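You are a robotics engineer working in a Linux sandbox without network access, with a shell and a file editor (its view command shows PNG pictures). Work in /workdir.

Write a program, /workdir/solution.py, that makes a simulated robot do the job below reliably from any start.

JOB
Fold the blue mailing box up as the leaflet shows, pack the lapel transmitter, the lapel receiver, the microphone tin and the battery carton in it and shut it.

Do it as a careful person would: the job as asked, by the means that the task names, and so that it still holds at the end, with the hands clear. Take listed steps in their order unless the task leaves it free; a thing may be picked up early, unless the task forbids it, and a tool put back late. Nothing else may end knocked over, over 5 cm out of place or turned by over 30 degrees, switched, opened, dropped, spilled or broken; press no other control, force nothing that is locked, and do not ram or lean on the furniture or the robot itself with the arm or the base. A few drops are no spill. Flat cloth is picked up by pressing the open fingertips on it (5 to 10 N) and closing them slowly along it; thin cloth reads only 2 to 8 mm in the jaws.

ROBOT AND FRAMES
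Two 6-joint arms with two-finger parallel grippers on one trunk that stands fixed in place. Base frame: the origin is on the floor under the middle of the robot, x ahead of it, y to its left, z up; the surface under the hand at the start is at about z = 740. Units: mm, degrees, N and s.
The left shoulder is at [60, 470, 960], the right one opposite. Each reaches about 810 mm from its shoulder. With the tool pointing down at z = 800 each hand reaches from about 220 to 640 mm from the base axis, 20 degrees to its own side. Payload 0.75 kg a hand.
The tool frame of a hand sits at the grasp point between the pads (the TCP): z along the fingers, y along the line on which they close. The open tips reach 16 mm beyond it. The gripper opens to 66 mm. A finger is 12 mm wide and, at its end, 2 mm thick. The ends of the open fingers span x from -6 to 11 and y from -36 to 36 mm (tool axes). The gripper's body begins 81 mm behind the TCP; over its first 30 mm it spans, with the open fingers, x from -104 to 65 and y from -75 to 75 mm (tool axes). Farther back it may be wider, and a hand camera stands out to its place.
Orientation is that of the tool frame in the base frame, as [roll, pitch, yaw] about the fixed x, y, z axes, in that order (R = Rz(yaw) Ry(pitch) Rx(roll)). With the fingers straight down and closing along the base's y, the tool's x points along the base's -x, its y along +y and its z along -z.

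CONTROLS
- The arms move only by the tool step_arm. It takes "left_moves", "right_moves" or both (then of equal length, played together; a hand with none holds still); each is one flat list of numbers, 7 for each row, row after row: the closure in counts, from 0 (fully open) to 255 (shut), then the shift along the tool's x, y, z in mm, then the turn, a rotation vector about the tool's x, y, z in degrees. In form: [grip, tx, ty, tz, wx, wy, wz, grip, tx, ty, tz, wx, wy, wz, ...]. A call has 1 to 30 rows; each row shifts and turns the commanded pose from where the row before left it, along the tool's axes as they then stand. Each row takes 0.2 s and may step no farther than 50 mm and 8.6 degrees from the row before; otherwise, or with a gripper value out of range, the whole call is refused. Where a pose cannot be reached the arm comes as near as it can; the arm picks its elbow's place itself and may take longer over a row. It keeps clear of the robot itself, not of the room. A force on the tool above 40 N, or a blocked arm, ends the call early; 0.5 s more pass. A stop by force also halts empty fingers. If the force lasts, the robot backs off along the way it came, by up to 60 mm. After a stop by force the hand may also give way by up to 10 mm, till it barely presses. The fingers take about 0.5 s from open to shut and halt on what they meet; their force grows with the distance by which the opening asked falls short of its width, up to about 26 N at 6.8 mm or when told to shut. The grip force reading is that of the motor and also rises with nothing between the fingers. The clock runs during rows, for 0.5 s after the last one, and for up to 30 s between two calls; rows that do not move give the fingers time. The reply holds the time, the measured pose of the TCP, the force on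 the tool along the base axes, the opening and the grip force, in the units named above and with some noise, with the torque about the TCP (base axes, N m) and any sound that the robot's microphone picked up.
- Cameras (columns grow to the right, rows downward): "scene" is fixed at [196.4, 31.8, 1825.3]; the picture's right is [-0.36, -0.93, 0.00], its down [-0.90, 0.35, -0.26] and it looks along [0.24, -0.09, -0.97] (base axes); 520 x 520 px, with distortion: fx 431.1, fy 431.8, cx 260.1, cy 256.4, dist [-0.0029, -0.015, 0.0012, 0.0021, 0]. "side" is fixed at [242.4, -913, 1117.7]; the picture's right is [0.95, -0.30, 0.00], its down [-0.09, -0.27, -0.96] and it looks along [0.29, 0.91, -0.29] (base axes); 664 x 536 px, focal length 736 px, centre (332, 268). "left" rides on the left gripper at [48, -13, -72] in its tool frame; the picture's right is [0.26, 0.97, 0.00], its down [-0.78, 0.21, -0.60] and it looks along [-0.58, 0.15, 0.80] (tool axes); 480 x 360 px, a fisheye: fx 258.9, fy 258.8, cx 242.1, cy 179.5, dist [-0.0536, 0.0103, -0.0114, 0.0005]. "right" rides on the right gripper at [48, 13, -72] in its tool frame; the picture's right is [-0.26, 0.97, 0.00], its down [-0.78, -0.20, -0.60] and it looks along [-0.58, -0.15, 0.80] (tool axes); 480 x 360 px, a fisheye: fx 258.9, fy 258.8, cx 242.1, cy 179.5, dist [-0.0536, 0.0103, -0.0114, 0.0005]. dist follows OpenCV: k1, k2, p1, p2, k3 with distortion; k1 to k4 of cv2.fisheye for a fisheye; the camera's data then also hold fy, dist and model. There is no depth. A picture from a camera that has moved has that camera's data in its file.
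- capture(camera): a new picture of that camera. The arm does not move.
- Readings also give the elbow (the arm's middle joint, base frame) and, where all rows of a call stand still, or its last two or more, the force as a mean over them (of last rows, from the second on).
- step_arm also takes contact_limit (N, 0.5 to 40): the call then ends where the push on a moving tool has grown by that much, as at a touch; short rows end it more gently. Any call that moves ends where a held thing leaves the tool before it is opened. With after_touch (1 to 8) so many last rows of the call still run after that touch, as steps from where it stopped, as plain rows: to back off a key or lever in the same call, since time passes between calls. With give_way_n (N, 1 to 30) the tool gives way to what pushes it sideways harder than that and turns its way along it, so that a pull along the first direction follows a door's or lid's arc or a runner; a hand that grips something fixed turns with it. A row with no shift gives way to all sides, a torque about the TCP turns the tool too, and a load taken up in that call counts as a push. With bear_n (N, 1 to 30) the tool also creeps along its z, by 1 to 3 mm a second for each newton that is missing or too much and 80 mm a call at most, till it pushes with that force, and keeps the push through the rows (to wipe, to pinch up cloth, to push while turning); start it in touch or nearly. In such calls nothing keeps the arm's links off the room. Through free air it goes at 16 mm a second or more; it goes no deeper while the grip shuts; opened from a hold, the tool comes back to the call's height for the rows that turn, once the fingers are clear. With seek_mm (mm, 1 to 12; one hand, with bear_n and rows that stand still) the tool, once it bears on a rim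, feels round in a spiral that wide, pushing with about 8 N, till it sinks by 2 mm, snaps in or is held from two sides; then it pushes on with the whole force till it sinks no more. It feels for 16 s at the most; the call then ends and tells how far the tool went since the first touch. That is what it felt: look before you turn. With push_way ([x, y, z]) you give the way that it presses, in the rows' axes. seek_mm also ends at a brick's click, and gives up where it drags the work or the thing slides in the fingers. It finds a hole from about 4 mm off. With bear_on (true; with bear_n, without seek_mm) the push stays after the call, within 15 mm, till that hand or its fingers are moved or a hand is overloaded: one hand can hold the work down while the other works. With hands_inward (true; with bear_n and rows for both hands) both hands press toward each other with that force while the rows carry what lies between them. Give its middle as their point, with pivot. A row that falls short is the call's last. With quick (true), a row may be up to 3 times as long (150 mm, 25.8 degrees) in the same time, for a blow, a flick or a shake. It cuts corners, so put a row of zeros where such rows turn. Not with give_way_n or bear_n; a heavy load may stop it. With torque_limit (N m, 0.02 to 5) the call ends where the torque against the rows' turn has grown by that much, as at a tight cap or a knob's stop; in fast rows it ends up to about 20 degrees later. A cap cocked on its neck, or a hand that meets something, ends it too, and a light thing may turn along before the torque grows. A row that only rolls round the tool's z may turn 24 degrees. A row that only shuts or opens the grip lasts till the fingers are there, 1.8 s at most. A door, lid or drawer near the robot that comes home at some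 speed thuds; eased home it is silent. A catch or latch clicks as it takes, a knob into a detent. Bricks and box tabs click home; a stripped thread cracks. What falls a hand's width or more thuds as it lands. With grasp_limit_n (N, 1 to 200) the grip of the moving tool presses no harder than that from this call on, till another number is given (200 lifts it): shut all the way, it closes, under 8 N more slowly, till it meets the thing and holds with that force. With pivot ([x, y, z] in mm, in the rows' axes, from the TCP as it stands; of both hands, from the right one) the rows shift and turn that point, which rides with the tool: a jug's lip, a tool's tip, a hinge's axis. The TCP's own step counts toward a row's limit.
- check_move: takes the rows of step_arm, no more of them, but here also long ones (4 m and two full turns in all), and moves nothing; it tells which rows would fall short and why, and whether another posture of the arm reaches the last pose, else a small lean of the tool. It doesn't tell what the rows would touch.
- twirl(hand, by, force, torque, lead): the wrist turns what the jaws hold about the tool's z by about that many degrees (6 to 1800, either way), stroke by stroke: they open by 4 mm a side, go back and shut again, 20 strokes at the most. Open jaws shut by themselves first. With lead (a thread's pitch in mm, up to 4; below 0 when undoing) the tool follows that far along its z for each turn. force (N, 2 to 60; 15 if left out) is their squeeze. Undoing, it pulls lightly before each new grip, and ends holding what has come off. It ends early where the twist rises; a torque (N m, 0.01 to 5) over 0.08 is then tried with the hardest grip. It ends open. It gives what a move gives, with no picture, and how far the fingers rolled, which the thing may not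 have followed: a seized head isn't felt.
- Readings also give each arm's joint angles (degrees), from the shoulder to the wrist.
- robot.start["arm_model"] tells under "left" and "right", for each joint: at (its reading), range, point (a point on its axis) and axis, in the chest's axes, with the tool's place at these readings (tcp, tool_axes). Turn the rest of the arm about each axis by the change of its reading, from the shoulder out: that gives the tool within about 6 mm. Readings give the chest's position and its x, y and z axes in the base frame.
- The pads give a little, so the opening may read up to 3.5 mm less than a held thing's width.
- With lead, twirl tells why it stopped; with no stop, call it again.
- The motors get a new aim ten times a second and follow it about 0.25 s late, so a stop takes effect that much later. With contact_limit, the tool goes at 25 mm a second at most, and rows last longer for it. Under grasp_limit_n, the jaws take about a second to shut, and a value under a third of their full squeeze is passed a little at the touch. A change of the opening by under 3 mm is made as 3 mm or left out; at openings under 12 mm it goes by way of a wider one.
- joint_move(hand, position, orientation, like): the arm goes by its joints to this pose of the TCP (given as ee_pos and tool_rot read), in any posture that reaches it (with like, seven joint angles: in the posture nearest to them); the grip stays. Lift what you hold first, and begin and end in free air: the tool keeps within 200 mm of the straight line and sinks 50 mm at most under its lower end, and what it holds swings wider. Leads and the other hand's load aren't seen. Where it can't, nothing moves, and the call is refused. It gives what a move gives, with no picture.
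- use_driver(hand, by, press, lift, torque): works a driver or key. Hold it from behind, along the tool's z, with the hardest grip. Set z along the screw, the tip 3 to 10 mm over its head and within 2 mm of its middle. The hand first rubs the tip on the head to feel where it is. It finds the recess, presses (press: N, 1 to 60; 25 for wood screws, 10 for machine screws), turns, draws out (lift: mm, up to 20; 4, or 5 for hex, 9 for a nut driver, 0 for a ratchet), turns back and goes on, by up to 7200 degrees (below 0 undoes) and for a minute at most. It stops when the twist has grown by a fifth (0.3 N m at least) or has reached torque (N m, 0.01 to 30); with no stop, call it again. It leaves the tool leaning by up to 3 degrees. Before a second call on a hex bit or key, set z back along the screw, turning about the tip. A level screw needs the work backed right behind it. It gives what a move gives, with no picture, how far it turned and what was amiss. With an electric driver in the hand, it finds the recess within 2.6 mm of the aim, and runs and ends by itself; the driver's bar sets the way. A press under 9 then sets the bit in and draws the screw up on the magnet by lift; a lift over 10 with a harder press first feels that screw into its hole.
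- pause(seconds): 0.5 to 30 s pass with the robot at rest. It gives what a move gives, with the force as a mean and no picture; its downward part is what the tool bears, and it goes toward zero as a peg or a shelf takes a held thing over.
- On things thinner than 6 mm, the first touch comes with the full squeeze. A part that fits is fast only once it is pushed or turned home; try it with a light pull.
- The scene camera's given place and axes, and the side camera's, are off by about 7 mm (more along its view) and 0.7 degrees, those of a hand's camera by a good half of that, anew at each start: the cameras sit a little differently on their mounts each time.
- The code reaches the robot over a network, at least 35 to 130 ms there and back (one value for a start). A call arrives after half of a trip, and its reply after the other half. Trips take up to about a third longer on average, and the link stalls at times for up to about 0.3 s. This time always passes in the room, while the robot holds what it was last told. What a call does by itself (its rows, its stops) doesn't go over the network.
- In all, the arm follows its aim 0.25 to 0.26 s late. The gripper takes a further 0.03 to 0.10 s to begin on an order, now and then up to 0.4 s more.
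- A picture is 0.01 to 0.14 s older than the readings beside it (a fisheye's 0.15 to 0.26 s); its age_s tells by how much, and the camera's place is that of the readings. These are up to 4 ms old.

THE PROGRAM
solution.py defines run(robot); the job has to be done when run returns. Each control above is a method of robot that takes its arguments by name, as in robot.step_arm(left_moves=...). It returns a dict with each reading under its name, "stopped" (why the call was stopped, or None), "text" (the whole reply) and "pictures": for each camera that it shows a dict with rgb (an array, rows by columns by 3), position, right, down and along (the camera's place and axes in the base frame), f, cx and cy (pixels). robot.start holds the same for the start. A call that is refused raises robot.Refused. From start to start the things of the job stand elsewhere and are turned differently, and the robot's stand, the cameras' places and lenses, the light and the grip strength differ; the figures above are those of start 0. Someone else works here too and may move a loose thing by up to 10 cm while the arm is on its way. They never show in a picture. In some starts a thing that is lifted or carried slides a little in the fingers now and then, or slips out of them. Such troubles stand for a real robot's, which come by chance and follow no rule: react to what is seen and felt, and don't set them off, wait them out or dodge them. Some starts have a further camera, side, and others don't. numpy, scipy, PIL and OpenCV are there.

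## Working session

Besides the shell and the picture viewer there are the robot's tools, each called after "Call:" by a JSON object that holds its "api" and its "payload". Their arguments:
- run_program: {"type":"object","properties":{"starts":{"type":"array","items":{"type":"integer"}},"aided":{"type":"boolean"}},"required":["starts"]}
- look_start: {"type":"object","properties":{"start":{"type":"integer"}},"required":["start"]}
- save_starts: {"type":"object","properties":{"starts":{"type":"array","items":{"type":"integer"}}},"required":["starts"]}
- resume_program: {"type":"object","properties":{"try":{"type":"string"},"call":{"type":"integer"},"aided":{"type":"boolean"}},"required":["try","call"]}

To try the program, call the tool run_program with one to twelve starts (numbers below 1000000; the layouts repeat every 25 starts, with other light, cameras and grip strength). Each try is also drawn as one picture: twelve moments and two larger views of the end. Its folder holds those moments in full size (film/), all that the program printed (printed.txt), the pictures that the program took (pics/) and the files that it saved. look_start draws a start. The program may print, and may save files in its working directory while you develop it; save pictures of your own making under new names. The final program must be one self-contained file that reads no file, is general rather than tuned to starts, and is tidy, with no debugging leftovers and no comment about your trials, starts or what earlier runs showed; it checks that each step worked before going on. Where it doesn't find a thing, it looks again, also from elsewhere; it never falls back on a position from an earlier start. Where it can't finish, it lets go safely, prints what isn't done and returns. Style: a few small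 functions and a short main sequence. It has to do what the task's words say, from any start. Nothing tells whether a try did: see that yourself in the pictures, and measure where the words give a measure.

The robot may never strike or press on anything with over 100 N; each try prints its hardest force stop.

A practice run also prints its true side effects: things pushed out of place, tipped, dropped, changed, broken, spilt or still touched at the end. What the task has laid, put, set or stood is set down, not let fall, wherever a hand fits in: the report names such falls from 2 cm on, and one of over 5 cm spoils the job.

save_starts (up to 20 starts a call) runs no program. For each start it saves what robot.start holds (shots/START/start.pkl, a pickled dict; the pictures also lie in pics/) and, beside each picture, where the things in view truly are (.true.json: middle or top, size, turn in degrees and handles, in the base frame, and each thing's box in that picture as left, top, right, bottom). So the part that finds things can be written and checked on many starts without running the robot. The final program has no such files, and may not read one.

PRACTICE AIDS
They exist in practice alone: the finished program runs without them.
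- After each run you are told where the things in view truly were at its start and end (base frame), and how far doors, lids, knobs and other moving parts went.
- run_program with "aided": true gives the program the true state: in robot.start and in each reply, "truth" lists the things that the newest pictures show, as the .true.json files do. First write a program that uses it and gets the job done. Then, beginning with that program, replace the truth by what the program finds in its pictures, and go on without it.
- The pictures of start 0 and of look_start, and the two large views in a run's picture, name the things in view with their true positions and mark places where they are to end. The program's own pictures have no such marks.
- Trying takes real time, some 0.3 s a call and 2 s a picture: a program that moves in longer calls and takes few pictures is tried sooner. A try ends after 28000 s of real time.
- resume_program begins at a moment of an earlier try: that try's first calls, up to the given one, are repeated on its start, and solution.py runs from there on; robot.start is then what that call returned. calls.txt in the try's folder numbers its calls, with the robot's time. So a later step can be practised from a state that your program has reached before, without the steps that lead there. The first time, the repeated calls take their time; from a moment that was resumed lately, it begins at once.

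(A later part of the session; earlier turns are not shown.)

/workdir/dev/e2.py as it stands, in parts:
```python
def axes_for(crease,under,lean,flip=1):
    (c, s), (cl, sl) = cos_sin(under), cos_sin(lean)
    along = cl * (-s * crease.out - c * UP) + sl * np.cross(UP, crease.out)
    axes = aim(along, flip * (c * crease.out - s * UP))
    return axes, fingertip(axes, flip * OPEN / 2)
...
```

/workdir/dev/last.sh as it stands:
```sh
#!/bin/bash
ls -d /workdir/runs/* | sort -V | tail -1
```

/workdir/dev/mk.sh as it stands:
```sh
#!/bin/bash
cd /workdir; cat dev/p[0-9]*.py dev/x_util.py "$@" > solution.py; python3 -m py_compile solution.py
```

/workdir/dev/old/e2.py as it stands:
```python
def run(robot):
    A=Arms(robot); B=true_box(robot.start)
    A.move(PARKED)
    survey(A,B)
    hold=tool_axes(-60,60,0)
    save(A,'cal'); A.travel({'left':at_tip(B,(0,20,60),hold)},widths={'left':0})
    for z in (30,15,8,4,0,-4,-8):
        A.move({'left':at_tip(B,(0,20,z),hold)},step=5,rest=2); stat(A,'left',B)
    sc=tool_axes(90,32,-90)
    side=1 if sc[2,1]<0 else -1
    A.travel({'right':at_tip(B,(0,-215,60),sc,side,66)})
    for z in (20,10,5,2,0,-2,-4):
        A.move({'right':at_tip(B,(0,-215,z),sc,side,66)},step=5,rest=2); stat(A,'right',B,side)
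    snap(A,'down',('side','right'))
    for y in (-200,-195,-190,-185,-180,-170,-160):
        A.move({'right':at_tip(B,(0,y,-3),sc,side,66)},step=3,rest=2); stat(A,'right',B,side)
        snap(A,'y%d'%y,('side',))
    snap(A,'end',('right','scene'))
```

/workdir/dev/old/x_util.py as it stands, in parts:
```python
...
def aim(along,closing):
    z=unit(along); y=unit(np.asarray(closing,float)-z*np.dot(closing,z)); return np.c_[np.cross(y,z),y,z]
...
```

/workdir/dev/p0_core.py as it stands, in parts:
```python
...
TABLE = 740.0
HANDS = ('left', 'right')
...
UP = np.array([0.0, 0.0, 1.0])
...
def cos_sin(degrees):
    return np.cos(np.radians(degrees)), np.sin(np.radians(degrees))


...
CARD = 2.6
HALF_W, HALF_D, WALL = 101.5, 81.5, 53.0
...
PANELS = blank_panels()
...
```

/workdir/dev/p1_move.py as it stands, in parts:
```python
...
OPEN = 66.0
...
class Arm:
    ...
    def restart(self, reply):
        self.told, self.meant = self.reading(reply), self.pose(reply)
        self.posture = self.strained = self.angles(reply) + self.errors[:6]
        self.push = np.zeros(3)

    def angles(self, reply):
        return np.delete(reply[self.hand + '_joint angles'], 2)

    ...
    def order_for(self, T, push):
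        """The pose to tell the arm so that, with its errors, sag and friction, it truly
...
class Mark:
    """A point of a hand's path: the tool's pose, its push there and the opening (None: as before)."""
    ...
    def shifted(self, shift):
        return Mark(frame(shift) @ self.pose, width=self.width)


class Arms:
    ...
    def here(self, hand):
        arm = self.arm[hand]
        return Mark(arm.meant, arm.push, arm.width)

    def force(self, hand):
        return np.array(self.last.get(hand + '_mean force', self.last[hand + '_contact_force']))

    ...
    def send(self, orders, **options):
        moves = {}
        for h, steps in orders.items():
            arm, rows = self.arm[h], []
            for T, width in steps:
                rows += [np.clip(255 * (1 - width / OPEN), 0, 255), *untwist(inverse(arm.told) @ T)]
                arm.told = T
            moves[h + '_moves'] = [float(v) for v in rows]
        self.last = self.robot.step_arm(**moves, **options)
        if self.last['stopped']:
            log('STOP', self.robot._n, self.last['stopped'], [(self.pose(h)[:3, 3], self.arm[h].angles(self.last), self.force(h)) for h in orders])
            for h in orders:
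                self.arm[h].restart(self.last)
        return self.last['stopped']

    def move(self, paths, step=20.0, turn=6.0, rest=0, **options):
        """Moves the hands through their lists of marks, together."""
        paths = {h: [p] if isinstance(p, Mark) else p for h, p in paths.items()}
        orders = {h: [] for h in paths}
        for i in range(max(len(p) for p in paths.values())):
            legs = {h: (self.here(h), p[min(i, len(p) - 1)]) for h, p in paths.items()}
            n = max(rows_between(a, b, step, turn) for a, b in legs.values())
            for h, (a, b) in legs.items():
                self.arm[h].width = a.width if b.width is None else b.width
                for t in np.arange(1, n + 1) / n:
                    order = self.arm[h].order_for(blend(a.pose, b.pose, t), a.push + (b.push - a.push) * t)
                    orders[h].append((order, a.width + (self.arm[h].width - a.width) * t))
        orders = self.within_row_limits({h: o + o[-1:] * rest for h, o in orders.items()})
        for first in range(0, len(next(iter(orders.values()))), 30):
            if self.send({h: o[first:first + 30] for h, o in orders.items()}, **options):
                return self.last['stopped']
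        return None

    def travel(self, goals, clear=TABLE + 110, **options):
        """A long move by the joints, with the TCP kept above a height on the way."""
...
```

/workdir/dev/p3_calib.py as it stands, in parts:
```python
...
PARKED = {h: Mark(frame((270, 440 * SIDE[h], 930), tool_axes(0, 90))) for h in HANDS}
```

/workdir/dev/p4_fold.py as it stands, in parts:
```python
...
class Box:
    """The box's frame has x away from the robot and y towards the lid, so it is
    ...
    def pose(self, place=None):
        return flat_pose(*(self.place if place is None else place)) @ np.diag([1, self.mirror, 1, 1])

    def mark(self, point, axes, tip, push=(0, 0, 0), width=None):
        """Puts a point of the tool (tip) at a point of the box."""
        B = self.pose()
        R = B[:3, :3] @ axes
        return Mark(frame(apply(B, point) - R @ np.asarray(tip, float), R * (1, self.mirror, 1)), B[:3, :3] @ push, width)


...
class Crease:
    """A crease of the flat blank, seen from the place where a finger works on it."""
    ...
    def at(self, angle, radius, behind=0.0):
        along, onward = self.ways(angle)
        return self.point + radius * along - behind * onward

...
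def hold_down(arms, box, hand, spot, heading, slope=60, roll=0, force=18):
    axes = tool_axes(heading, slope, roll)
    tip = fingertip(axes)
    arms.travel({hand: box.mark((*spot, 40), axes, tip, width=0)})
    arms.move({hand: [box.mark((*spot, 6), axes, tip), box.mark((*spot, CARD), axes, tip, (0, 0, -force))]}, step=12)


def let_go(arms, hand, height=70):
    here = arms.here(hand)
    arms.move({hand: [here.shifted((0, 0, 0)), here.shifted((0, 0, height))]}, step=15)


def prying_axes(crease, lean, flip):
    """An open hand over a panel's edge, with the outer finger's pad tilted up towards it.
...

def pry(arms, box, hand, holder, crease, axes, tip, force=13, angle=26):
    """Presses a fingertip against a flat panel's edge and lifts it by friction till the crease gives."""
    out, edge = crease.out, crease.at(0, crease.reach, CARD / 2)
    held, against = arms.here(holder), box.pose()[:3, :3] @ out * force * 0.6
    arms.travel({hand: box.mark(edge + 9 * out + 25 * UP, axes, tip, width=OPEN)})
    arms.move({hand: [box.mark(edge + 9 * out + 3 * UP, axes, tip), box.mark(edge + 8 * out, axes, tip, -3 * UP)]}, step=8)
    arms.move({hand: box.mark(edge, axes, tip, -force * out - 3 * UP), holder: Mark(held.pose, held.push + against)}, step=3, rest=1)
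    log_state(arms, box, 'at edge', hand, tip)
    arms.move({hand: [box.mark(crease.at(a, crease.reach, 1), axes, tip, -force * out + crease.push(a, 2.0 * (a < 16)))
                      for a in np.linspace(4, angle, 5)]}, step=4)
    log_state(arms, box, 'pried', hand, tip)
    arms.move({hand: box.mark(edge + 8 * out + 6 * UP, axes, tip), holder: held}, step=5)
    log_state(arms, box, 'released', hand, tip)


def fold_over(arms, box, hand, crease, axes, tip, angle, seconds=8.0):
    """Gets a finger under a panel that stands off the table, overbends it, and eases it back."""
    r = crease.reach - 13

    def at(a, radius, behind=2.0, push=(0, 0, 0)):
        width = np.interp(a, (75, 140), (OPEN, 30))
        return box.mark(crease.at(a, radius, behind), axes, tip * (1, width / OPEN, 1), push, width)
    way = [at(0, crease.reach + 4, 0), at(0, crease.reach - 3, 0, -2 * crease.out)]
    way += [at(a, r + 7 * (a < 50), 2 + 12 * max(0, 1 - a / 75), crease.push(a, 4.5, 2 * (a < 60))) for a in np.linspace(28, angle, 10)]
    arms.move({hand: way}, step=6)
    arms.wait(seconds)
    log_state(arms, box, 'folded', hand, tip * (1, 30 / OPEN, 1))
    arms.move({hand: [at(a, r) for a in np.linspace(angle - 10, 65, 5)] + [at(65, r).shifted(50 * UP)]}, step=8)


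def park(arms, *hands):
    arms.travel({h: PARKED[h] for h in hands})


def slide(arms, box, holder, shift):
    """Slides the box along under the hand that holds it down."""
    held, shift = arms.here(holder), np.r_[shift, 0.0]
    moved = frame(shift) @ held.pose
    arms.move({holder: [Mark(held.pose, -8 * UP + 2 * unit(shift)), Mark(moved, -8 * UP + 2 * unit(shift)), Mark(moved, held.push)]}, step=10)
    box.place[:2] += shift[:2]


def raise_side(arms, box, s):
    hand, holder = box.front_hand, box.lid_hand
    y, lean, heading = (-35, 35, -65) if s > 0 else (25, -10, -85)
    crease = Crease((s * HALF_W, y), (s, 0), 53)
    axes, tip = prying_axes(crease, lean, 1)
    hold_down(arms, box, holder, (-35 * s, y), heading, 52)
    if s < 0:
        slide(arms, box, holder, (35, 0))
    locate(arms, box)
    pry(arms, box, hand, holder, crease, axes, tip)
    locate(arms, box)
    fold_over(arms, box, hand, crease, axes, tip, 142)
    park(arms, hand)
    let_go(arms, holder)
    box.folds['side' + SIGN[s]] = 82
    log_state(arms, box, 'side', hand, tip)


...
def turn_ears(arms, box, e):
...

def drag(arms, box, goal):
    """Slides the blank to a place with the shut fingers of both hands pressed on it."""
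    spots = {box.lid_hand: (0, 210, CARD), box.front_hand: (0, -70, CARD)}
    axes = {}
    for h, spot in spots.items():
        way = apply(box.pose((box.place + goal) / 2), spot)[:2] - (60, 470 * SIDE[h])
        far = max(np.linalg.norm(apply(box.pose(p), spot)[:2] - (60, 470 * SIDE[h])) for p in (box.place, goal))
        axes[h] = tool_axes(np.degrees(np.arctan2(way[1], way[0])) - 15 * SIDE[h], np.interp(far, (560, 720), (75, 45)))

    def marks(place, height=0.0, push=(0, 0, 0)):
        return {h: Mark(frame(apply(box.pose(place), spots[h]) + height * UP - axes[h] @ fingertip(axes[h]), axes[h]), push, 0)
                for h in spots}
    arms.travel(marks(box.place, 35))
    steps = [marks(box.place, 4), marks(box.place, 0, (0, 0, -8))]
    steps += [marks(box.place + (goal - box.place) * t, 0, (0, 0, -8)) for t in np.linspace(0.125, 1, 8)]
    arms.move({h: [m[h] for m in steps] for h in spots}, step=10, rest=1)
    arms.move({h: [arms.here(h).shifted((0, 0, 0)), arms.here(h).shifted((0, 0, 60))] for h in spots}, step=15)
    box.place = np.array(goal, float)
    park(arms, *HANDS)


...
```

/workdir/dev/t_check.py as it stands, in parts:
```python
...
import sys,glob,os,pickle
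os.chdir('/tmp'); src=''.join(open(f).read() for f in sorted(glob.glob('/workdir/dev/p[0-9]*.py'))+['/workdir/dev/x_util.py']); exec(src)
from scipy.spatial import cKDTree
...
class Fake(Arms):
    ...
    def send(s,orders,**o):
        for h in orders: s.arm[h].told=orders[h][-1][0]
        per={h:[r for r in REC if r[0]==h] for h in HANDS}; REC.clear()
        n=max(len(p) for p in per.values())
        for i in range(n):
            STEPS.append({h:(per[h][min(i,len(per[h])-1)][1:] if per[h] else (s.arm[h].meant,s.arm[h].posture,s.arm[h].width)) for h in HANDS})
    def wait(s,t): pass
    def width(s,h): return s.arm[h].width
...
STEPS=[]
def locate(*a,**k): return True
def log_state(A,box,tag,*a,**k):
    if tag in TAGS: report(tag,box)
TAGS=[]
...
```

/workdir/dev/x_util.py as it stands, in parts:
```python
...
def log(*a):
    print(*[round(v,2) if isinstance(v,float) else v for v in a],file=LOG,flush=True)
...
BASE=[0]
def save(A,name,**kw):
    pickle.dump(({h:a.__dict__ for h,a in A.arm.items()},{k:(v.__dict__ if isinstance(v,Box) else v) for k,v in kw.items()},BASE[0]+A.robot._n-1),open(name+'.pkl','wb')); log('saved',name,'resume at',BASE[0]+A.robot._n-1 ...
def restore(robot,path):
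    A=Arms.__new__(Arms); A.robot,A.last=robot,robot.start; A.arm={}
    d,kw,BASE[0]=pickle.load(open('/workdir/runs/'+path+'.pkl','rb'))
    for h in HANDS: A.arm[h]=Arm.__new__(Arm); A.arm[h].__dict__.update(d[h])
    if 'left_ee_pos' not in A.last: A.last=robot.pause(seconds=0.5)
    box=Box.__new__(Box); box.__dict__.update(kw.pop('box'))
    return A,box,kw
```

Call:
{"api": "resume_program", "payload": {"try": "026_start10", "call": 56, "aided": true}}

```text
start 10: the program ran to its end; ended at 205 s after 111 calls; force stops 0; side effects: lapel box is still touched; picture: runs/027_start10/film.png
truly, at the start (base frame, mm): blue mailing box middle [388.0, -31.0, 741.0], turned 1.0 degrees; lapel transmitter middle [514.0, -312.0, 750.0], turned -90.0 degrees; blue mailing box inside top [388.0, -30.0, 743.0], turned 1.0 degrees; lapel receiver middle [383.0, -343.0, 750.0], turned -22.0 degrees; microphone tin middle [565.0, 422.0, 749.0], turned -160.0 degrees; battery carton middle [548.0, 304.0, 748.0], turned 34.0 degrees; blue mailing box front wall middle [389.0, -140.0, 741.0], turned to -0.0 degrees (shut 90.0, open 0.0); blue mailing box left lid wing middle [268.0, 182.0, 741.0], turned to 0.0 degrees (shut 90.0, open 0.0); blue mailing box lid middle [385.0, 180.0, 741.0], turned to 0.0 degrees (shut 90.0, open 0.0); blue mailing box back wall middle [387.0, 77.0, 741.0], turned to -0.0 degrees (shut 90.0, open 0.0); blue mailing box wall top middle [390.0, -170.0, 741.0], turned to -0.0 degrees (shut 90.0, open 0.0); blue mailing box left back ear middle [259.0, 74.0, 741.0], turned to 0.0 degrees (shut 90.0, open 0.0); blue mailing box left front ear middle [261.0, -141.0, 741.0], turned to -0.0 degrees (shut 90.0, open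 0.0); blue mailing box inner wall middle [390.0, -199.0, 741.0], turned to -0.0 degrees (shut 90.0, open 0.0); blue mailing box left side middle [260.0, -33.0, 741.0], turned to 0.0 degrees (shut 90.0, open 0.0); blue mailing box lid flap middle [384.0, 278.0, 741.0], turned to 0.0 degrees (shut 90.0, open 0.0)
truly, at the end (base frame, mm): blue mailing box middle [422.0, -83.0, 741.0], turned -2.0 degrees; lapel transmitter middle [514.0, -312.0, 750.0], turned -90.0 degrees; blue mailing box inside top [422.0, -81.0, 743.0], turned -2.0 degrees; lapel receiver middle [383.0, -343.0, 750.0], turned -22.0 degrees; microphone tin middle [565.0, 422.0, 749.0], turned -160.0 degrees; battery carton middle [548.0, 304.0, 748.0], turned 34.0 degrees; blue mailing box right side middle [528.0, -86.0, 768.0], turned to 81.7 degrees (shut 90.0, open 0.0); blue mailing box left side middle [294.0, -78.0, 742.0], turned to 0.1 degrees (shut 90.0, open 0.0); blue mailing box back wall middle [426.0, 26.0, 741.0], turned to 0.1 degrees (shut 90.0, open 0.0); blue mailing box right back ear middle [532.0, 21.0, 768.0], turned to -0.5 degrees (shut 90.0, open 0.0); blue mailing box left back ear middle [298.0, 30.0, 742.0], turned to 0.2 degrees (shut 90.0, open 0.0); blue mailing box front wall middle [418.0, -191.0, 742.0], turned to 0.3 degrees (shut 90.0, open 0.0); blue mailing box right front ear middle [524.0, -194.0, 768.0], turned to -0.5 degrees (shut 90.0, open 0.0); blue mailing box left front ear middle [290.0, -185.0, 742.0], turned to 0.0 degrees (shut 90.0, open 0.0); blue mailing box wall top middle [417.0, -221.0, 742.0], turned to -0.0 degrees (shut 90.0, open 0.0); blue mailing box lid middle [430.0, 129.0, 742.0], turned to -0.1 degrees (shut 90.0, open 0.0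)
truly, parts that move: blue mailing box front wall turns from 90 (shut) to 0 (open) degrees: -0 at the start, -0 to 0.4 on the way, 0.3 at the end; blue mailing box left lid wing turns from 90 (shut) to 0 (open) degrees: 0 at the start, 0 to 0.3 on the way, 0.3 at the end; blue mailing box lid turns from 90 (shut) to 0 (open) degrees: 0 at the start, -0.1 to 0.1 on the way, -0.1 at the end; blue mailing box back wall turns from 90 (shut) to 0 (open) degrees: -0 at the start, -0.1 to 0.1 on the way, 0.1 at the end; blue mailing box wall top turns from 90 (shut) to 0 (open) degrees: -0 at the start, -0 to -0 on the way, -0 at the end; blue mailing box left back ear turns from 90 (shut) to 0 (open) degrees: 0 at the start, 0 to 0.2 on the way, 0.2 at the end; blue mailing box left front ear turns from 90 (shut) to 0 (open) degrees: -0 at the start, -0 to -0 on the way, 0 at the end; blue mailing box inner wall turns from 90 (shut) to 0 (open) degrees: -0 at the start, -0 to -0 on the way, 0 at the end
```

```bash
cd /workdir; R=$(dev/last.sh); echo $R; cat $R/log.txt
```

```text
/workdir/runs/027_start10
== under 15 lean -10 force 13
   down tip [-166.    22.4    1.9] under 14.8 F [-3.7 -6.4 13.2] side 0.1
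   edge tip [-153.1   23.1    2.2] under 15.2 F [-13.3  -8.6   7.9] side 0.0
   a1 tip [-152.8   23.3    3.6] under 15.2 F [-11.   -3.5  -6.6] side 1.5
   a3 tip [-152.7   23.5    5.1] under 15.3 F [-8.8  1.1 -7.2] side 3.4
   a6 tip [-152.4   23.7    8.5] under 14.9 F [-8.2  1.5 -7. ] side 6.9
   a9 tip [-152.    24.    10.5] under 15.0 F [-9.3  0.1 -7.5] side 9.4
   a12 tip [-151.6   24.1   13.1] under 15.1 F [-8.7  0.9 -7.3] side 12.2
== under 15 lean -10 force 18
   down tip [-163.7   24.5    2. ] under 15.0 F [-0.8 -0.3  8.6] side 0.0
   edge tip [-152.2   22.6    2. ] under 15.4 F [-18.2 -10.8   7.2] side -0.0
   a1 tip [-151.8   23.2    2.8] under 15.3 F [-14.5  -2.1  -6.4] side 0.7
   a3 tip [-151.5   24.1    5.9] under 15.1 F [-13.2  -1.6  -7.6] side 4.0
   a6 tip [-151.2   24.3    9.1] under 15.1 F [-13.1  -2.   -8.1] side 7.4
   a9 tip [-150.5   24.7   12.1] under 15.2 F [-11.2   1.7  -6.7] side 10.8
   a12 tip [-149.9   24.8   15.1] under 15.3 F [-12.8   0.3  -7.7] side 14.1
== under 22 lean -10 force 13
   down tip [-163.2   23.9   24. ] under 22.4 F [-0.2 -1.6  2.3] side 0.0
   edge tip [-133.3   18.9   28.8] under 23.2 F [-3.3 -6.8  2.4] side 0.0
   a1 tip [-130.4   24.9   37.8] under 23.5 F [-0.7  0.2 -5.5] side 0.0
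   a3 tip [-129.7   26.4   41.3] under 23.7 F [ 1.3  2.1 -4.6] side 0.0
   a6 tip [-130.1   25.7   42.9] under 23.6 F [-0.1  0.6 -5. ] side 0.0
   a9 tip [-130.1   25.1   45.6] under 23.3 F [-1.6  0.8 -5.7] side 0.0
   a12 tip [-129.9   25.5   48.8] under 23.2 F [-0.6  0.6 -5.5] side 0.0
== under 15 lean -25 force 13
   down tip [-165.1   26.2   24.3] under 15.1 F [0.2 0.5 3.1] side 0.1
   edge tip [-133.9   22.7   29.6] under 15.9 F [-4. -5.  3.] side 0.1
   a1 tip [-129.9   31.5   42.3] under 16.3 F [-1.6 -0.1 -6.2] side 0.1
   a3 tip [-129.2   32.4   45.4] under 16.4 F [ 0.7  3.2 -4.5] side 0.1
   a6 tip [-129.1   29.2   46.2] under 16.5 F [ 0.9 -0.1 -4.9] side 0.1
   a9 tip [-129.4   29.2   49.8] under 16.2 F [ 0.   1.1 -5.2] side 0.1
   a12 tip [-127.8   29.7   52.7] under 16.8 F [ 2.5  2.6 -5.4] side 0.1
== under 8 lean -10 force 13
   down tip [-166.2   26.3   23.8] under 8.3 F [-0.4 -0.8  2.5] side 0.1
   edge tip [-130.5   20.6   28.6] under 9.5 F [-4.5 -6.5  2.5] side 0.1
   a1 tip [-127.9   26.    39. ] under 10.1 F [ 0.1  1.3 -5.4] side 0.1
   a3 tip [-127.6   26.3   40.6] under 10.1 F [ 0.  -0.1 -5.2] side 0.1
   a6 tip [-127.4   26.4   44. ] under 10.1 F [-0.1  1.1 -5.2] side 0.1
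   a9 tip [-126.7   27.    47.2] under 10.1 F [ 0.   0.3 -5.3] side 0.1
   a12 tip [-126.5   26.9   48.7] under 10.1 F [-1.   0.5 -4.8] side 0.1
== under 15 lean 0 force 13
   down tip [-165.4   27.9   24.1] under 15.4 F [0.4 0.5 2.9] side 0.1
   edge tip [-129.6   20.8   27.9] under 16.7 F [-4.4 -7.5  2.3] side 0.1
   a1 tip [-127.4   24.8   38.8] under 17.3 F [ 0.1 -0.4 -4.3] side 0.1
   a3 tip [-127.1   24.8   39.7] under 17.3 F [-0.2 -0.8 -5.7] side 0.1
   a6 tip [-128.4   25.1   42.8] under 16.9 F [-0.1 -0.2 -4.8] side 0.1
   a9 tip [-128.1   25.5   44.7] under 16.9 F [-1.3  1.  -5.4] side 0.1
   a12 tip [-128.1   25.3   47.6] under 16.8 F [-1.2  1.1 -4.8] side 0.1
```

```bash
cd /workdir; cat > dev/e3.py <<'E'
exec(open('/workdir/dev/e2.py').read().split('def run')[0])
def run(robot):
    A,box,_=restore(robot,'026_start10/far')
    crease=Crease((-HALF_W,25),(-1,0),53)
    hold_down(A,box,'left',(35,25),-85,52); slide(A,box,'left',(35,0))
    axes,tip=axes_for(crease,22,-10); out, edge = crease.out, crease.at(0, crease.reach, CARD / 2)
    locate(A,box)
    log(A.last.keys()); log(A.last['text'][:900])
    A.travel({'right': box.mark(edge + 9 * out + 25 * UP, axes, tip, width=OPEN)},clear=TABLE+20); log(A.last['text'][:600]); log_state(A,box,'a','right',tip)
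    A.move({'right': [box.mark(edge + 9 * out + 3 * UP, axes, tip), box.mark(edge + 8 * out, axes, tip, -3 * UP)]}, step=8,rest=2); log(A.last['text'][:600]); log_state(A,box,'a','right',tip)
    log(A.last.keys())
    A.move({'right': box.mark(edge - 30 * out + 45 * UP, axes, tip)}, step=8,rest=2); log(A.last['text'][:300]); log_state(A,box,'a','right',tip)
E
dev/mk.sh dev/e3.py
```

```text
(no output)
```

Call:
{"api": "resume_program", "payload": {"try": "026_start10", "call": 56, "aided": true}}

```text
start 10: the program ran to its end; ended at 135 s after 11 calls; force stops 0; side effects: lapel box is still touched; picture: runs/028_start10/film.png
truly, at the start (base frame, mm): blue mailing box middle [388.0, -31.0, 741.0], turned 1.0 degrees; lapel transmitter middle [514.0, -312.0, 750.0], turned -90.0 degrees; blue mailing box inside top [388.0, -30.0, 743.0], turned 1.0 degrees; lapel receiver middle [383.0, -343.0, 750.0], turned -22.0 degrees; microphone tin middle [565.0, 422.0, 749.0], turned -160.0 degrees; battery carton middle [548.0, 304.0, 748.0], turned 34.0 degrees; blue mailing box front wall middle [389.0, -140.0, 741.0], turned to -0.0 degrees (shut 90.0, open 0.0); blue mailing box left lid wing middle [268.0, 182.0, 741.0], turned to 0.0 degrees (shut 90.0, open 0.0); blue mailing box lid middle [385.0, 180.0, 741.0], turned to 0.0 degrees (shut 90.0, open 0.0); blue mailing box back wall middle [387.0, 77.0, 741.0], turned to -0.0 degrees (shut 90.0, open 0.0); blue mailing box wall top middle [390.0, -170.0, 741.0], turned to -0.0 degrees (shut 90.0, open 0.0); blue mailing box left back ear middle [259.0, 74.0, 741.0], turned to 0.0 degrees (shut 90.0, open 0.0); blue mailing box left front ear middle [261.0, -141.0, 741.0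], turned to -0.0 degrees (shut 90.0, open 0.0); blue mailing box inner wall middle [390.0, -199.0, 741.0], turned to -0.0 degrees (shut 90.0, open 0.0); blue mailing box left side middle [260.0, -33.0, 741.0], turned to 0.0 degrees (shut 90.0, open 0.0); blue mailing box lid flap middle [384.0, 278.0, 741.0], turned to 0.0 degrees (shut 90.0, open 0.0)
truly, at the end (base frame, mm): blue mailing box middle [419.0, -82.0, 741.0], turned -1.0 degrees; lapel transmitter middle [514.0, -312.0, 750.0], turned -90.0 degrees; blue mailing box inside top [419.0, -81.0, 743.0], turned -1.0 degrees; lapel receiver middle [383.0, -343.0, 750.0], turned -22.0 degrees; microphone tin middle [565.0, 422.0, 749.0], turned -160.0 degrees; battery carton middle [548.0, 304.0, 748.0], turned 34.0 degrees; blue mailing box right side middle [525.0, -85.0, 768.0], turned to 81.7 degrees (shut 90.0, open 0.0); blue mailing box back wall middle [422.0, 26.0, 741.0], turned to 0.1 degrees (shut 90.0, open 0.0); blue mailing box right back ear middle [527.0, 23.0, 768.0], turned to -0.6 degrees (shut 90.0, open 0.0); blue mailing box left side middle [291.0, -80.0, 742.0], turned to 0.1 degrees (shut 90.0, open 0.0); blue mailing box left back ear middle [294.0, 28.0, 742.0], turned to 0.1 degrees (shut 90.0, open 0.0); blue mailing box front wall middle [417.0, -191.0, 742.0], turned to 0.1 degrees (shut 90.0, open 0.0); blue mailing box right front ear middle [523.0, -192.0, 768.0], turned to -0.6 degrees (shut 90.0, open 0.0); blue mailing box wall top middle [416.0, -221.0, 742.0], turned to 0.0 degrees (shut 90.0, open 0.0); blue mailing box left front ear middle [289.0, -187.0, 742.0], turned to 0.0 degrees (shut 90.0, open 0.0); blue mailing box lid middle [424.0, 129.0, 742.0], turned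 to -0.1 degrees (shut 90.0, open 0.0)
truly, parts that move: blue mailing box front wall turns from 90 (shut) to 0 (open) degrees: -0 at the start, -0 to 0.1 on the way, 0.1 at the end; blue mailing box left lid wing turns from 90 (shut) to 0 (open) degrees: 0 at the start, 0 to 0 on the way, 0 at the end; blue mailing box lid turns from 90 (shut) to 0 (open) degrees: 0 at the start, -0.1 to 0 on the way, -0.1 at the end; blue mailing box back wall turns from 90 (shut) to 0 (open) degrees: -0 at the start, -0 to 0.1 on the way, 0.1 at the end; blue mailing box wall top turns from 90 (shut) to 0 (open) degrees: -0 at the start, -0 to -0 on the way, 0 at the end; blue mailing box left back ear turns from 90 (shut) to 0 (open) degrees: 0 at the start, 0 to 0.1 on the way, 0.1 at the end; blue mailing box left front ear turns from 90 (shut) to 0 (open) degrees: -0 at the start, -0 to -0 on the way, 0 at the end; blue mailing box inner wall turns from 90 (shut) to 0 (open) degrees: -0 at the start, -0 to -0 on the way, 0 at the end
```

```bash
cd /workdir; R=$(dev/last.sh); echo $R; cat $R/log.txt
```

```text
/workdir/runs/028_start10
dict_keys(['stopped', 'text', 'clock', 'left_ee_pos', 'left_tool_rot', 'left_contact_force', 'left_torque', 'left_width', 'left_grip_force', 'left_joint angles', 'left_elbow', 'right_ee_pos', 'right_tool_rot', 'right_contact_force', 'right_torque', 'right_width', 'right_grip_force', 'right_joint angles', 'right_elbow', "left joints allow a turn about the tool's z of", 'chest position', 'chest axes', 'truth', 'pictures'])
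clock: 127.5
left_ee_pos: [455.8, -49.6, 757.9]
left_tool_rot: [-177.9, 36.5, 89.3]
left_contact_force: [-4.5, 3.1, 24.8]
left_torque: [0.02, 0.02, -0.08]
left_width: 0.0
left_grip_force: 17.8
left_joint angles: [44.7, 63.7, 0.0, 50.1, 38.0, 47.3, -68.4]
left_elbow: [270.0, 261.9, 1038.9]
right_ee_pos: [269.6, -444.1, 928.9]
right_tool_rot: [-179.3, 1.1, 176.2]
right_contact_force: [3.6, 1.7, -0.5]
right_torque: [-0.01, 0.02, -0.1]
right_width: 65.9
right_grip_force: 0.0
right_joint angles: [7.9, -22.9, 0.0, 138.8, -1.0, 63.2, 12.1]
right_elbow: [-1.0, -479.1, 1260.0]
left joints allow a turn about the tool's z of: [100.0, -240.0]
chest position: [-0.3, 0.1, 960.1]
chest axes: [[1.0, 0.0, 0.0004], [0.0, 1.0, -0.0001], [-0.0004, 0.0001, 1.0]]
clock: 131.8
left_ee_pos: [455.9, -49.7, 757.8]
left_tool_rot: [-177.9, 36.6, 89.3]
left_contact_force: [-3.8, 1.7, 26.9]
left_torque: [0.09, -0.09, -0.05]
left_width: 0.0
left_grip_force: 17.8
left_joint angles: [44.7, 63.7, 0.0, 50.1, 38.0, 47.2, -68.4]
left_elbow: [270.0, 261.9, 1038.9]
right_ee_pos: [274.3, -45.6, 794.1]
right_tool_rot: [-157.7, 11.8, -89.3]
right_contact_force: [-0.7, -5.8, 3.1]
right_torque: [-0.12, 0.0, 0.0]
right_width: 65.9
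right_grip_force: 0.0
right_joint angles: [70.2, 29.9, 0.0, 106.0, -35.4, 30.0, 10.7]
right_elbow: [128.1, -280.9, 1190.0]
right joints allow a tu
# a tip [-163.2   22.8   26.3] err [ 0.3 -2.2  1.3] w 65.9 | [419.0, -82.0] -1.0 Rside=82
clock: 132.7
left_ee_pos: [455.9, -49.7, 757.8]
left_tool_rot: [-177.9, 36.6, 89.3]
left_contact_force: [-4.1, 2.2, 26.2]
left_torque: [0.07, -0.16, 0.01]
left_width: 0.0
left_grip_force: 17.4
left_joint angles: [44.7, 63.7, 0.0, 50.1, 38.0, 47.2, -68.4]
left_elbow: [270.0, 261.9, 1038.9]
right_ee_pos: [274.4, -44.9, 792.2]
right_tool_rot: [-157.6, 12.0, -89.3]
right_contact_force: [-0.8, -4.4, 3.3]
right_torque: [-0.14, 0.0, 0.01]
right_width: 65.9
right_grip_force: 0.1
right_joint angles: [70.2, 30.2, 0.0, 106.0, -35.9, 29.7, 11.2]
right_elbow: [128.0, -279.9, 1189.1]
right hand out of reach
# a tip [-163.1   23.6   24.3] err [-0.6 -1.4 24.3] w 65.9 | [419.0, -82.0] -1.0 Rside=82
dict_keys(['stopped', 'text', 'clock', 'left_ee_pos', 'left_tool_rot', 'left_contact_force', 'left_torque', 'left_width', 'left_grip_force', 'left_joint angles', 'left_elbow', 'right_ee_pos', 'right_tool_rot', 'right_contact_force', 'right_torque', 'right_width', 'right_grip_force', 'right_joint angles', 'right_elbow', 'right hand out of reach, approached as far as the arm can', "right joints allow a turn about the tool's z of", 'chest position', 'chest axes', 'truth', 'pictures'])
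clock: 135.3
left_ee_pos: [456.0, -49.7, 757.8]
left_tool_rot: [-177.9, 36.6, 89.3]
left_contact_force: [-4.3, 2.4, 25.2]
left_mean force: [-4.11, 2.48, 25.6]
left_torque: [0.04, -0.15, -0.05]
left_width: 0.0
left_grip_force: 17.8
left_joint angles: [44.7, 63.7, 0.0, 50.1, 38.0, 47.2, -68.4]
left_el
# a tip [-126.3   29.7   73.6] err [-1.8  4.7 28.6] w 65.9 | [419.0, -82.0] -1.0 Rside=82
```

```bash
cd /workdir; python3 - <<'E'
s=open('dev/p1_move.py').read()
s=s.replace("""        if self.last['stopped']:
            log('STOP', self.robot._n, self.last['stopped'], [(self.pose(h)[:3, 3], self.arm[h].angles(self.last), self.force(h)) for h in orders])
            for h in orders:
                self.arm[h].restart(self.last)
        return self.last['stopped']
""","""        log_reply(self)
        short = [h for h in orders if self.last['stopped'] or h + ' hand out of reach' in self.last['text']]
        for h in short:
            self.arm[h].restart(self.last)
        return not short

    def find_aim(self, hand):
        \"\"\"After a move that was cut short, the arm's aim isn't known: this tells it a new one outright.\"\"\"
        arm = self.arm[hand]
        arm.told, arm.lost = arm.order_for(arm.meant, np.zeros(3)), False
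        self.last = self.robot.joint_move(
            hand=hand, position=arm.told[:3, 3].tolist(), like=self.last[hand + '_joint angles'],
            orientation=Rotation.from_matrix(arm.told[:3, :3]).as_euler('xyz', degrees=True).tolist())
""")
s=s.replace("""            if self.send({h: o[first:first + 30] for h, o in orders.items()}, **options):
                return self.last['stopped']
        return None
""","""            if not self.send({h: o[first:first + 30] for h, o in orders.items()}, **options):
                return False
        return True
""")
s=s.replace("        self.push = np.zeros(3)\n\n    def angles","        self.push, self.lost = np.zeros(3), True\n\n    def angles")
open('dev/p1_move.py','w').write(s)

s=open('dev/x_util.py').read()
s+='''
STD=('stopped','text','clock','chest position','chest axes','truth','pictures')
def log_reply(A):
    r=A.last; odd={k:v for k,v in r.items() if k not in STD and not k.startswith(('left_','right_')) and 'joints allow' not in k}
    if odd or r['stopped']: log('!! call',BASE[0]+A.robot._n-1,r['stopped'],odd)
'''
s=s.replace("A.arm[h].__dict__.update(d[h])","A.arm[h].lost=False; A.arm[h].__dict__.update(d[h])")
open('dev/x_util.py','w').write(s)

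s=open('dev/p4_fold.py').read()
a=s.index('def pry('); b=s.index('def fold_over')
s=s[:a]+'''def pry(arms, box, hand, holder, crease, axes, tip, force=17, angle=26):
    """Presses a fingertip against a flat panel's edge and lifts it by friction till the crease gives.
    If the edge slips off, the finger springs inwards."""
    out, edge = crease.out, crease.at(0, crease.reach, CARD / 2)
    held, against = arms.here(holder), box.pose()[:3, :3] @ out * force * 0.6
    arms.travel({hand: box.mark(edge + 9 * out + 25 * UP, axes, tip, width=OPEN)})
    arms.move({hand: [box.mark(edge + 9 * out + 3 * UP, axes, tip), box.mark(edge + 8 * out, axes, tip, -3 * UP)]}, step=8)
    arms.move({hand: box.mark(edge, axes, tip, -force * out - 3 * UP), holder: Mark(held.pose, held.push + against)}, step=3, rest=1)
    log_state(arms, box, 'at edge', hand, tip)
    arms.move({hand: [box.mark(crease.at(a, crease.reach, 1), axes, tip, -force * out + crease.push(a, 2.0 * (a < 16)))
                      for a in np.linspace(2, angle, 9)]}, step=3)
    log_state(arms, box, 'pried', hand, tip)
    arms.move({hand: box.mark(edge + 8 * out + 6 * UP, axes, tip), holder: held}, step=5)
    log_state(arms, box, 'released', hand, tip)


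'''+s[b:]
s=s.replace("""    arms.travel({h: PARKED[h] for h in hands})
""","""    arms.travel({h: PARKED[h] for h in hands})
    for h in hands:
        if arms.arm[h].lost:
            arms.find_aim(h)
            arms.move({h: PARKED[h]})
""")
s=s.replace("slide(arms, box, holder, (35, 0))","slide(arms, box, holder, (433 - box.place[0], 0))")
s=s.replace("fold_over(arms, box, hand, crease, axes, tip, 142)","fold_over(arms, box, hand, crease, axes, tip, 150)")
s=s.replace("def drag(",'''def roll_front(arms, box):
    """Raises the front wall with the upper fingertip, rolls the inner wall over the ears
    and pinches the two together, so that the tabs go home."""
    hand, holder = box.front_hand, box.lid_hand
    crease = Crease((0, -HALF_D), (0, -1), 111.1)
    axes, tip = prying_axes(crease, 0, FRONT_FLIP)
    hold_down(arms, box, holder, (0, 45), -75, 52)
    locate(arms, box)
    pry(arms, box, hand, holder, crease, axes, tip, force=11, angle=22)
    fold_over(arms, box, hand, crease, axes, tip, 80, seconds=0.5)
    log_state(arms, box, 'front up', hand, tip)
    locate(arms, box)

    def at(point, slope, width, push=(0, 0, 0), opening=None):
        c, s = cos_sin(slope)
        axes = aim((0, c, -s), FRONT_FLIP * np.array([0, -s, -c]))
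        return box.mark(point, axes, (3.5, -FRONT_FLIP * width / 2, 15), push, width if opening is None else opening)

    def rolled(b):
        (c, s), (ch, sh) = cos_sin(b), cos_sin(b / 2)
        normal = np.array([0, -c, s])
        point = np.array([0, -HALF_D + 6.8 * sh + 38 * s, 54.5 + 6.8 * ch + 38 * c]) + 1.3 * normal
        slope = np.interp(b, (0, 90, 165), (60, 68, 90))
        width = 50 if b < 90 else (point[1] + HALF_D + 1.3) / cos_sin(slope)[1]
        push = -6 * normal + (0, np.interp(b, (90, 180), (0, 9)), -np.interp(b, (120, 180), (0, 6)))
        return at(point, slope, width, push)
    arms.move({hand: [at(crease.at(70, 190), 60, 20), at(crease.at(25, 150), 55, 0), at(crease.at(25, 105), 55, 0)]}, step=20)
    arms.move({hand: [at(crease.at(a, 97, 3), 55 + a / 18, np.interp(a, (45, 80), (0, 50)), crease.push(a, 2.5)) for a in np.linspace(35, 88, 7)]}, step=8)
    log_state(arms, box, 'upright', hand, (3.5, -FRONT_FLIP * 25, 15))
    for group in ((0, 15, 30, 45), (60, 75, 90), (105, 120, 135), (150, 160, 170), (180,)):
        arms.move({hand: [rolled(b) for b in group]}, step=5)
        log_state(arms, box, 'rolled', hand, (3.5, -FRONT_FLIP * arms.arm[hand].width / 2, 15), ('scene', 'side'))
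    pinch = arms.here(hand)
    arms.move({hand: Mark(pinch.pose, pinch.push, 0)}, rest=4)
    log_state(arms, box, 'pinched', hand, (3.5, 0, 15), ('scene', 'side'))
    arms.move({hand: [Mark(pinch.pose, width=0), Mark(pinch.pose, width=30)]}, rest=2)
    let_go(arms, hand)
    park(arms, hand)
    let_go(arms, holder)
    park(arms, holder)
    log_state(arms, box, 'front', hand, tip, ('scene', 'side'))


FRONT_FLIP = 1


def drag(''')
s=s.replace("for a in np.linspace(angle - 10, 65, 5)] + [at(65, r).shifted(50 * UP)]}, step=8)","for a in np.linspace(angle - 10, 0.43 * angle, 5)]}, step=8)\n    let_go(arms, hand, 60)")
open('dev/p4_fold.py','w').write(s)
s=open('dev/t_check.py').read()
s=s.replace("    def wait(s,t): pass","        return True\n    def find_aim(s,h): s.arm[h].lost=False\n    def wait(s,t): pass")
open('dev/t_check.py','w').write(s)
E
cat > dev/c1.py <<'E'
TAGS+=['front up','upright','pinched','front']
box=Box(430,-80,0,1)
box.folds.update({k:85 for k in PANELS if 'side' in k or 'ear' in k})
for FRONT_FLIP in (1,-1): roll_front(A,box)
E
python3 dev/t_check.py dev/c1.py
```

```text
front up: rows 132 hands (47, 116)
   left  spare  93 q2max  51 q4    0..  43 q5   23..  64 q6  -62..   8 jump   4 | body z  30 plate 161 leaflet 147 card  21
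   right spare 144 q2max  31 q4    0..  23 q5   36..  64 q6 -174..   8 jump   7 | body z  76 plate 144 leaflet 143 card  75
upright: rows 28 hands (107, 27)
   left  spare  93 q2max  51 q4   43..  43 q5   23..  23 q6  -62.. -62 jump   0 | body z  30 plate 165 leaflet 147 card  21
   right spare 180 q2max  27 q4   22..  54 q5   42..  56 q6 -178.. 177 jump 355 | body z  85 plate 145 leaflet 154 card 103
pinched: rows 31 hands (24, 26)
   left  spare  93 q2max  51 q4   43..  43 q5   23..  23 q6  -62.. -62 jump   0 | body z  30 plate 165 leaflet 147 card  21
   right spare 122 q2max  40 q4    0..  41 q5   41..  54 q6 -179.. 179 jump 358 | body z  93 plate 146 leaflet 153 card  39
front: rows 64 hands (23, 5)
   left  spare  93 q2max  51 q4    0..  43 q5   23..  64 q6  -62..   8 jump   4 | body z  30 plate 161 leaflet 147 card  21
   right spare 116 q2max  40 q4    0..   0 q5   53..  64 q6 -139..   8 jump   6 | body z  93 plate 146 leaflet 153 card  39
front up: rows 116 hands (48, 100)
   left  spare  93 q2max  51 q4    0..  43 q5   23..  64 q6  -62..   8 jump   4 | body z  30 plate 161 leaflet 147 card  21
   right spare 138 q2max  32 q4    0..  22 q5   37..  64 q6    6..  27 jump   5 | body z  76 plate 161 leaflet 116 card  75
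upright: rows 28 hands (107, 27)
   left  spare  93 q2max  51 q4   43..  43 q5   23..  23 q6  -62.. -62 jump   0 | body z  30 plate 165 leaflet 147 card  21
   right spare 174 q2max  28 q4   22..  53 q5   43..  57 q6  -29..  13 jump   6 | body z  85 plate 193 leaflet 126 card 103
pinched: rows 31 hands (25, 26)
   left  spare  93 q2max  51 q4   43..  43 q5   23..  23 q6  -62.. -62 jump   0 | body z  30 plate 165 leaflet 147 card  21
   right spare 117 q2max  41 q4    0..  40 q5   42..  54 q6   -3..  40 jump   3 | body z  93 plate 193 leaflet 127 card  38
front: rows 54 hands (23, 5)
   left  spare  93 q2max  51 q4    0..  43 q5   23..  64 q6  -62..   8 jump   4 | body z  30 plate 161 leaflet 147 card  21
   right spare 111 q2max  41 q4    0..   0 q5   54..  64 q6    8..  39 jump   3 | body z  93 plate 161 leaflet 127 card  38
```

```bash
cd /workdir; sed -i 's/^FRONT_FLIP = 1/FRONT_FLIP = -1/' dev/p4_fold.py; cat > dev/e2.py <<'E'
def run(robot):
    A,box,_=restore(robot,'026_start10/far')
    raise_side(A,box,-1); A.arm['left'].lost=A.arm['right'].lost=True; park(A,*HANDS); log_state(A,box,'p','left',np.zeros(3)); log_state(A,box,'p','right',np.zeros(3)); save(A,'near',box=box)
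    turn_ears(A,box,-1); turn_ears(A,box,1); save(A,'ears',box=box)
    roll_front(A,box); save(A,'front',box=box)
E
dev/mk.sh dev/e2.py
```

```text
(no output)
```

Call:
{"api": "resume_program", "payload": {"try": "026_start10", "call": 56, "aided": true}}

```text
start 10: the program ran to its end; ended at 347 s after 117 calls; force stops 2, the hardest at 40 N; side effects: none; picture: runs/029_start10/film.png
truly, at the start (base frame, mm): blue mailing box middle [388.0, -31.0, 741.0], turned 1.0 degrees; lapel transmitter middle [514.0, -312.0, 750.0], turned -90.0 degrees; blue mailing box inside top [388.0, -30.0, 743.0], turned 1.0 degrees; lapel receiver middle [383.0, -343.0, 750.0], turned -22.0 degrees; microphone tin middle [565.0, 422.0, 749.0], turned -160.0 degrees; battery carton middle [548.0, 304.0, 748.0], turned 34.0 degrees; blue mailing box front wall middle [389.0, -140.0, 741.0], turned to -0.0 degrees (shut 90.0, open 0.0); blue mailing box left lid wing middle [268.0, 182.0, 741.0], turned to 0.0 degrees (shut 90.0, open 0.0); blue mailing box lid middle [385.0, 180.0, 741.0], turned to 0.0 degrees (shut 90.0, open 0.0); blue mailing box back wall middle [387.0, 77.0, 741.0], turned to -0.0 degrees (shut 90.0, open 0.0); blue mailing box wall top middle [390.0, -170.0, 741.0], turned to -0.0 degrees (shut 90.0, open 0.0); blue mailing box left back ear middle [259.0, 74.0, 741.0], turned to 0.0 degrees (shut 90.0, open 0.0); blue mailing box left front ear middle [261.0, -141.0, 741.0], turned to -0.0 degrees (shut 90.0, open 0.0); blue mailing box inner wall middle [390.0, -199.0, 741.0], turned to -0.0 degrees (shut 90.0, open 0.0); blue mailing box left side middle [260.0, -33.0, 741.0], turned to 0.0 degrees (shut 90.0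, open 0.0); blue mailing box lid flap middle [384.0, 278.0, 741.0], turned to 0.0 degrees (shut 90.0, open 0.0)
truly, at the end (base frame, mm): blue mailing box middle [435.0, -60.0, 742.0], turned -3.0 degrees; lapel transmitter middle [514.0, -312.0, 750.0], turned -90.0 degrees; blue mailing box inside top [435.0, -59.0, 743.0], turned -3.0 degrees; lapel receiver middle [383.0, -343.0, 750.0], turned -22.0 degrees; microphone tin middle [565.0, 422.0, 749.0], turned -160.0 degrees; battery carton middle [548.0, 304.0, 748.0], turned 34.0 degrees; blue mailing box lid flap middle [450.0, 249.0, 742.0], turned to 0.1 degrees (shut 90.0, open 0.0); blue mailing box left lid wing middle [328.0, 160.0, 742.0], turned to 0.2 degrees (shut 90.0, open 0.0); blue mailing box inner wall middle [430.0, -168.0, 816.0], turned to 19.1 degrees (shut 90.0, open 0.0); blue mailing box wall top middle [429.0, -174.0, 788.0], turned to 30.6 degrees (shut 90.0, open 0.0); blue mailing box left front ear middle [355.0, -137.0, 771.0], turned to 85.6 degrees (shut 90.0, open 0.0); blue mailing box front wall middle [430.0, -158.0, 763.0], turned to 53.5 degrees (shut 90.0, open 0.0); blue mailing box lid middle [445.0, 151.0, 741.0], turned to 0.0 degrees (shut 90.0, open 0.0); blue mailing box right front ear middle [507.0, -144.0, 772.0], turned to 85.8 degrees (shut 90.0, open 0.0); blue mailing box left side middle [330.0, -55.0, 768.0], turned to 82.8 degrees (shut 90.0, open 0.0)
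truly, parts that move: blue mailing box front wall turns from 90 (shut) to 0 (open) degrees: -0 at the start, -0 to 95.8 on the way, 53.5 at the end; blue mailing box left lid wing turns from 90 (shut) to 0 (open) degrees: 0 at the start, 0 to 0.3 on the way, 0.2 at the end; blue mailing box lid turns from 90 (shut) to 0 (open) degrees: 0 at the start, -0.3 to 0 on the way, 0 at the end; blue mailing box back wall turns from 90 (shut) to 0 (open) degrees: -0 at the start, -0.2 to 0.3 on the way, -0 at the end; blue mailing box wall top turns from 90 (shut) to 0 (open) degrees: -0 at the start, -0 to 60.8 on the way, 30.6 at the end; blue mailing box left back ear turns from 90 (shut) to 0 (open) degrees: 0 at the start, -14 to 166.1 on the way, 96 at the end; blue mailing box left front ear turns from 90 (shut) to 0 (open) degrees: -0 at the start, -14 to 160.9 on the way, 85.6 at the end; blue mailing box inner wall turns from 90 (shut) to 0 (open) degrees: -0 at the start, -0 to 40.2 on the way, 19.1 at the end
```

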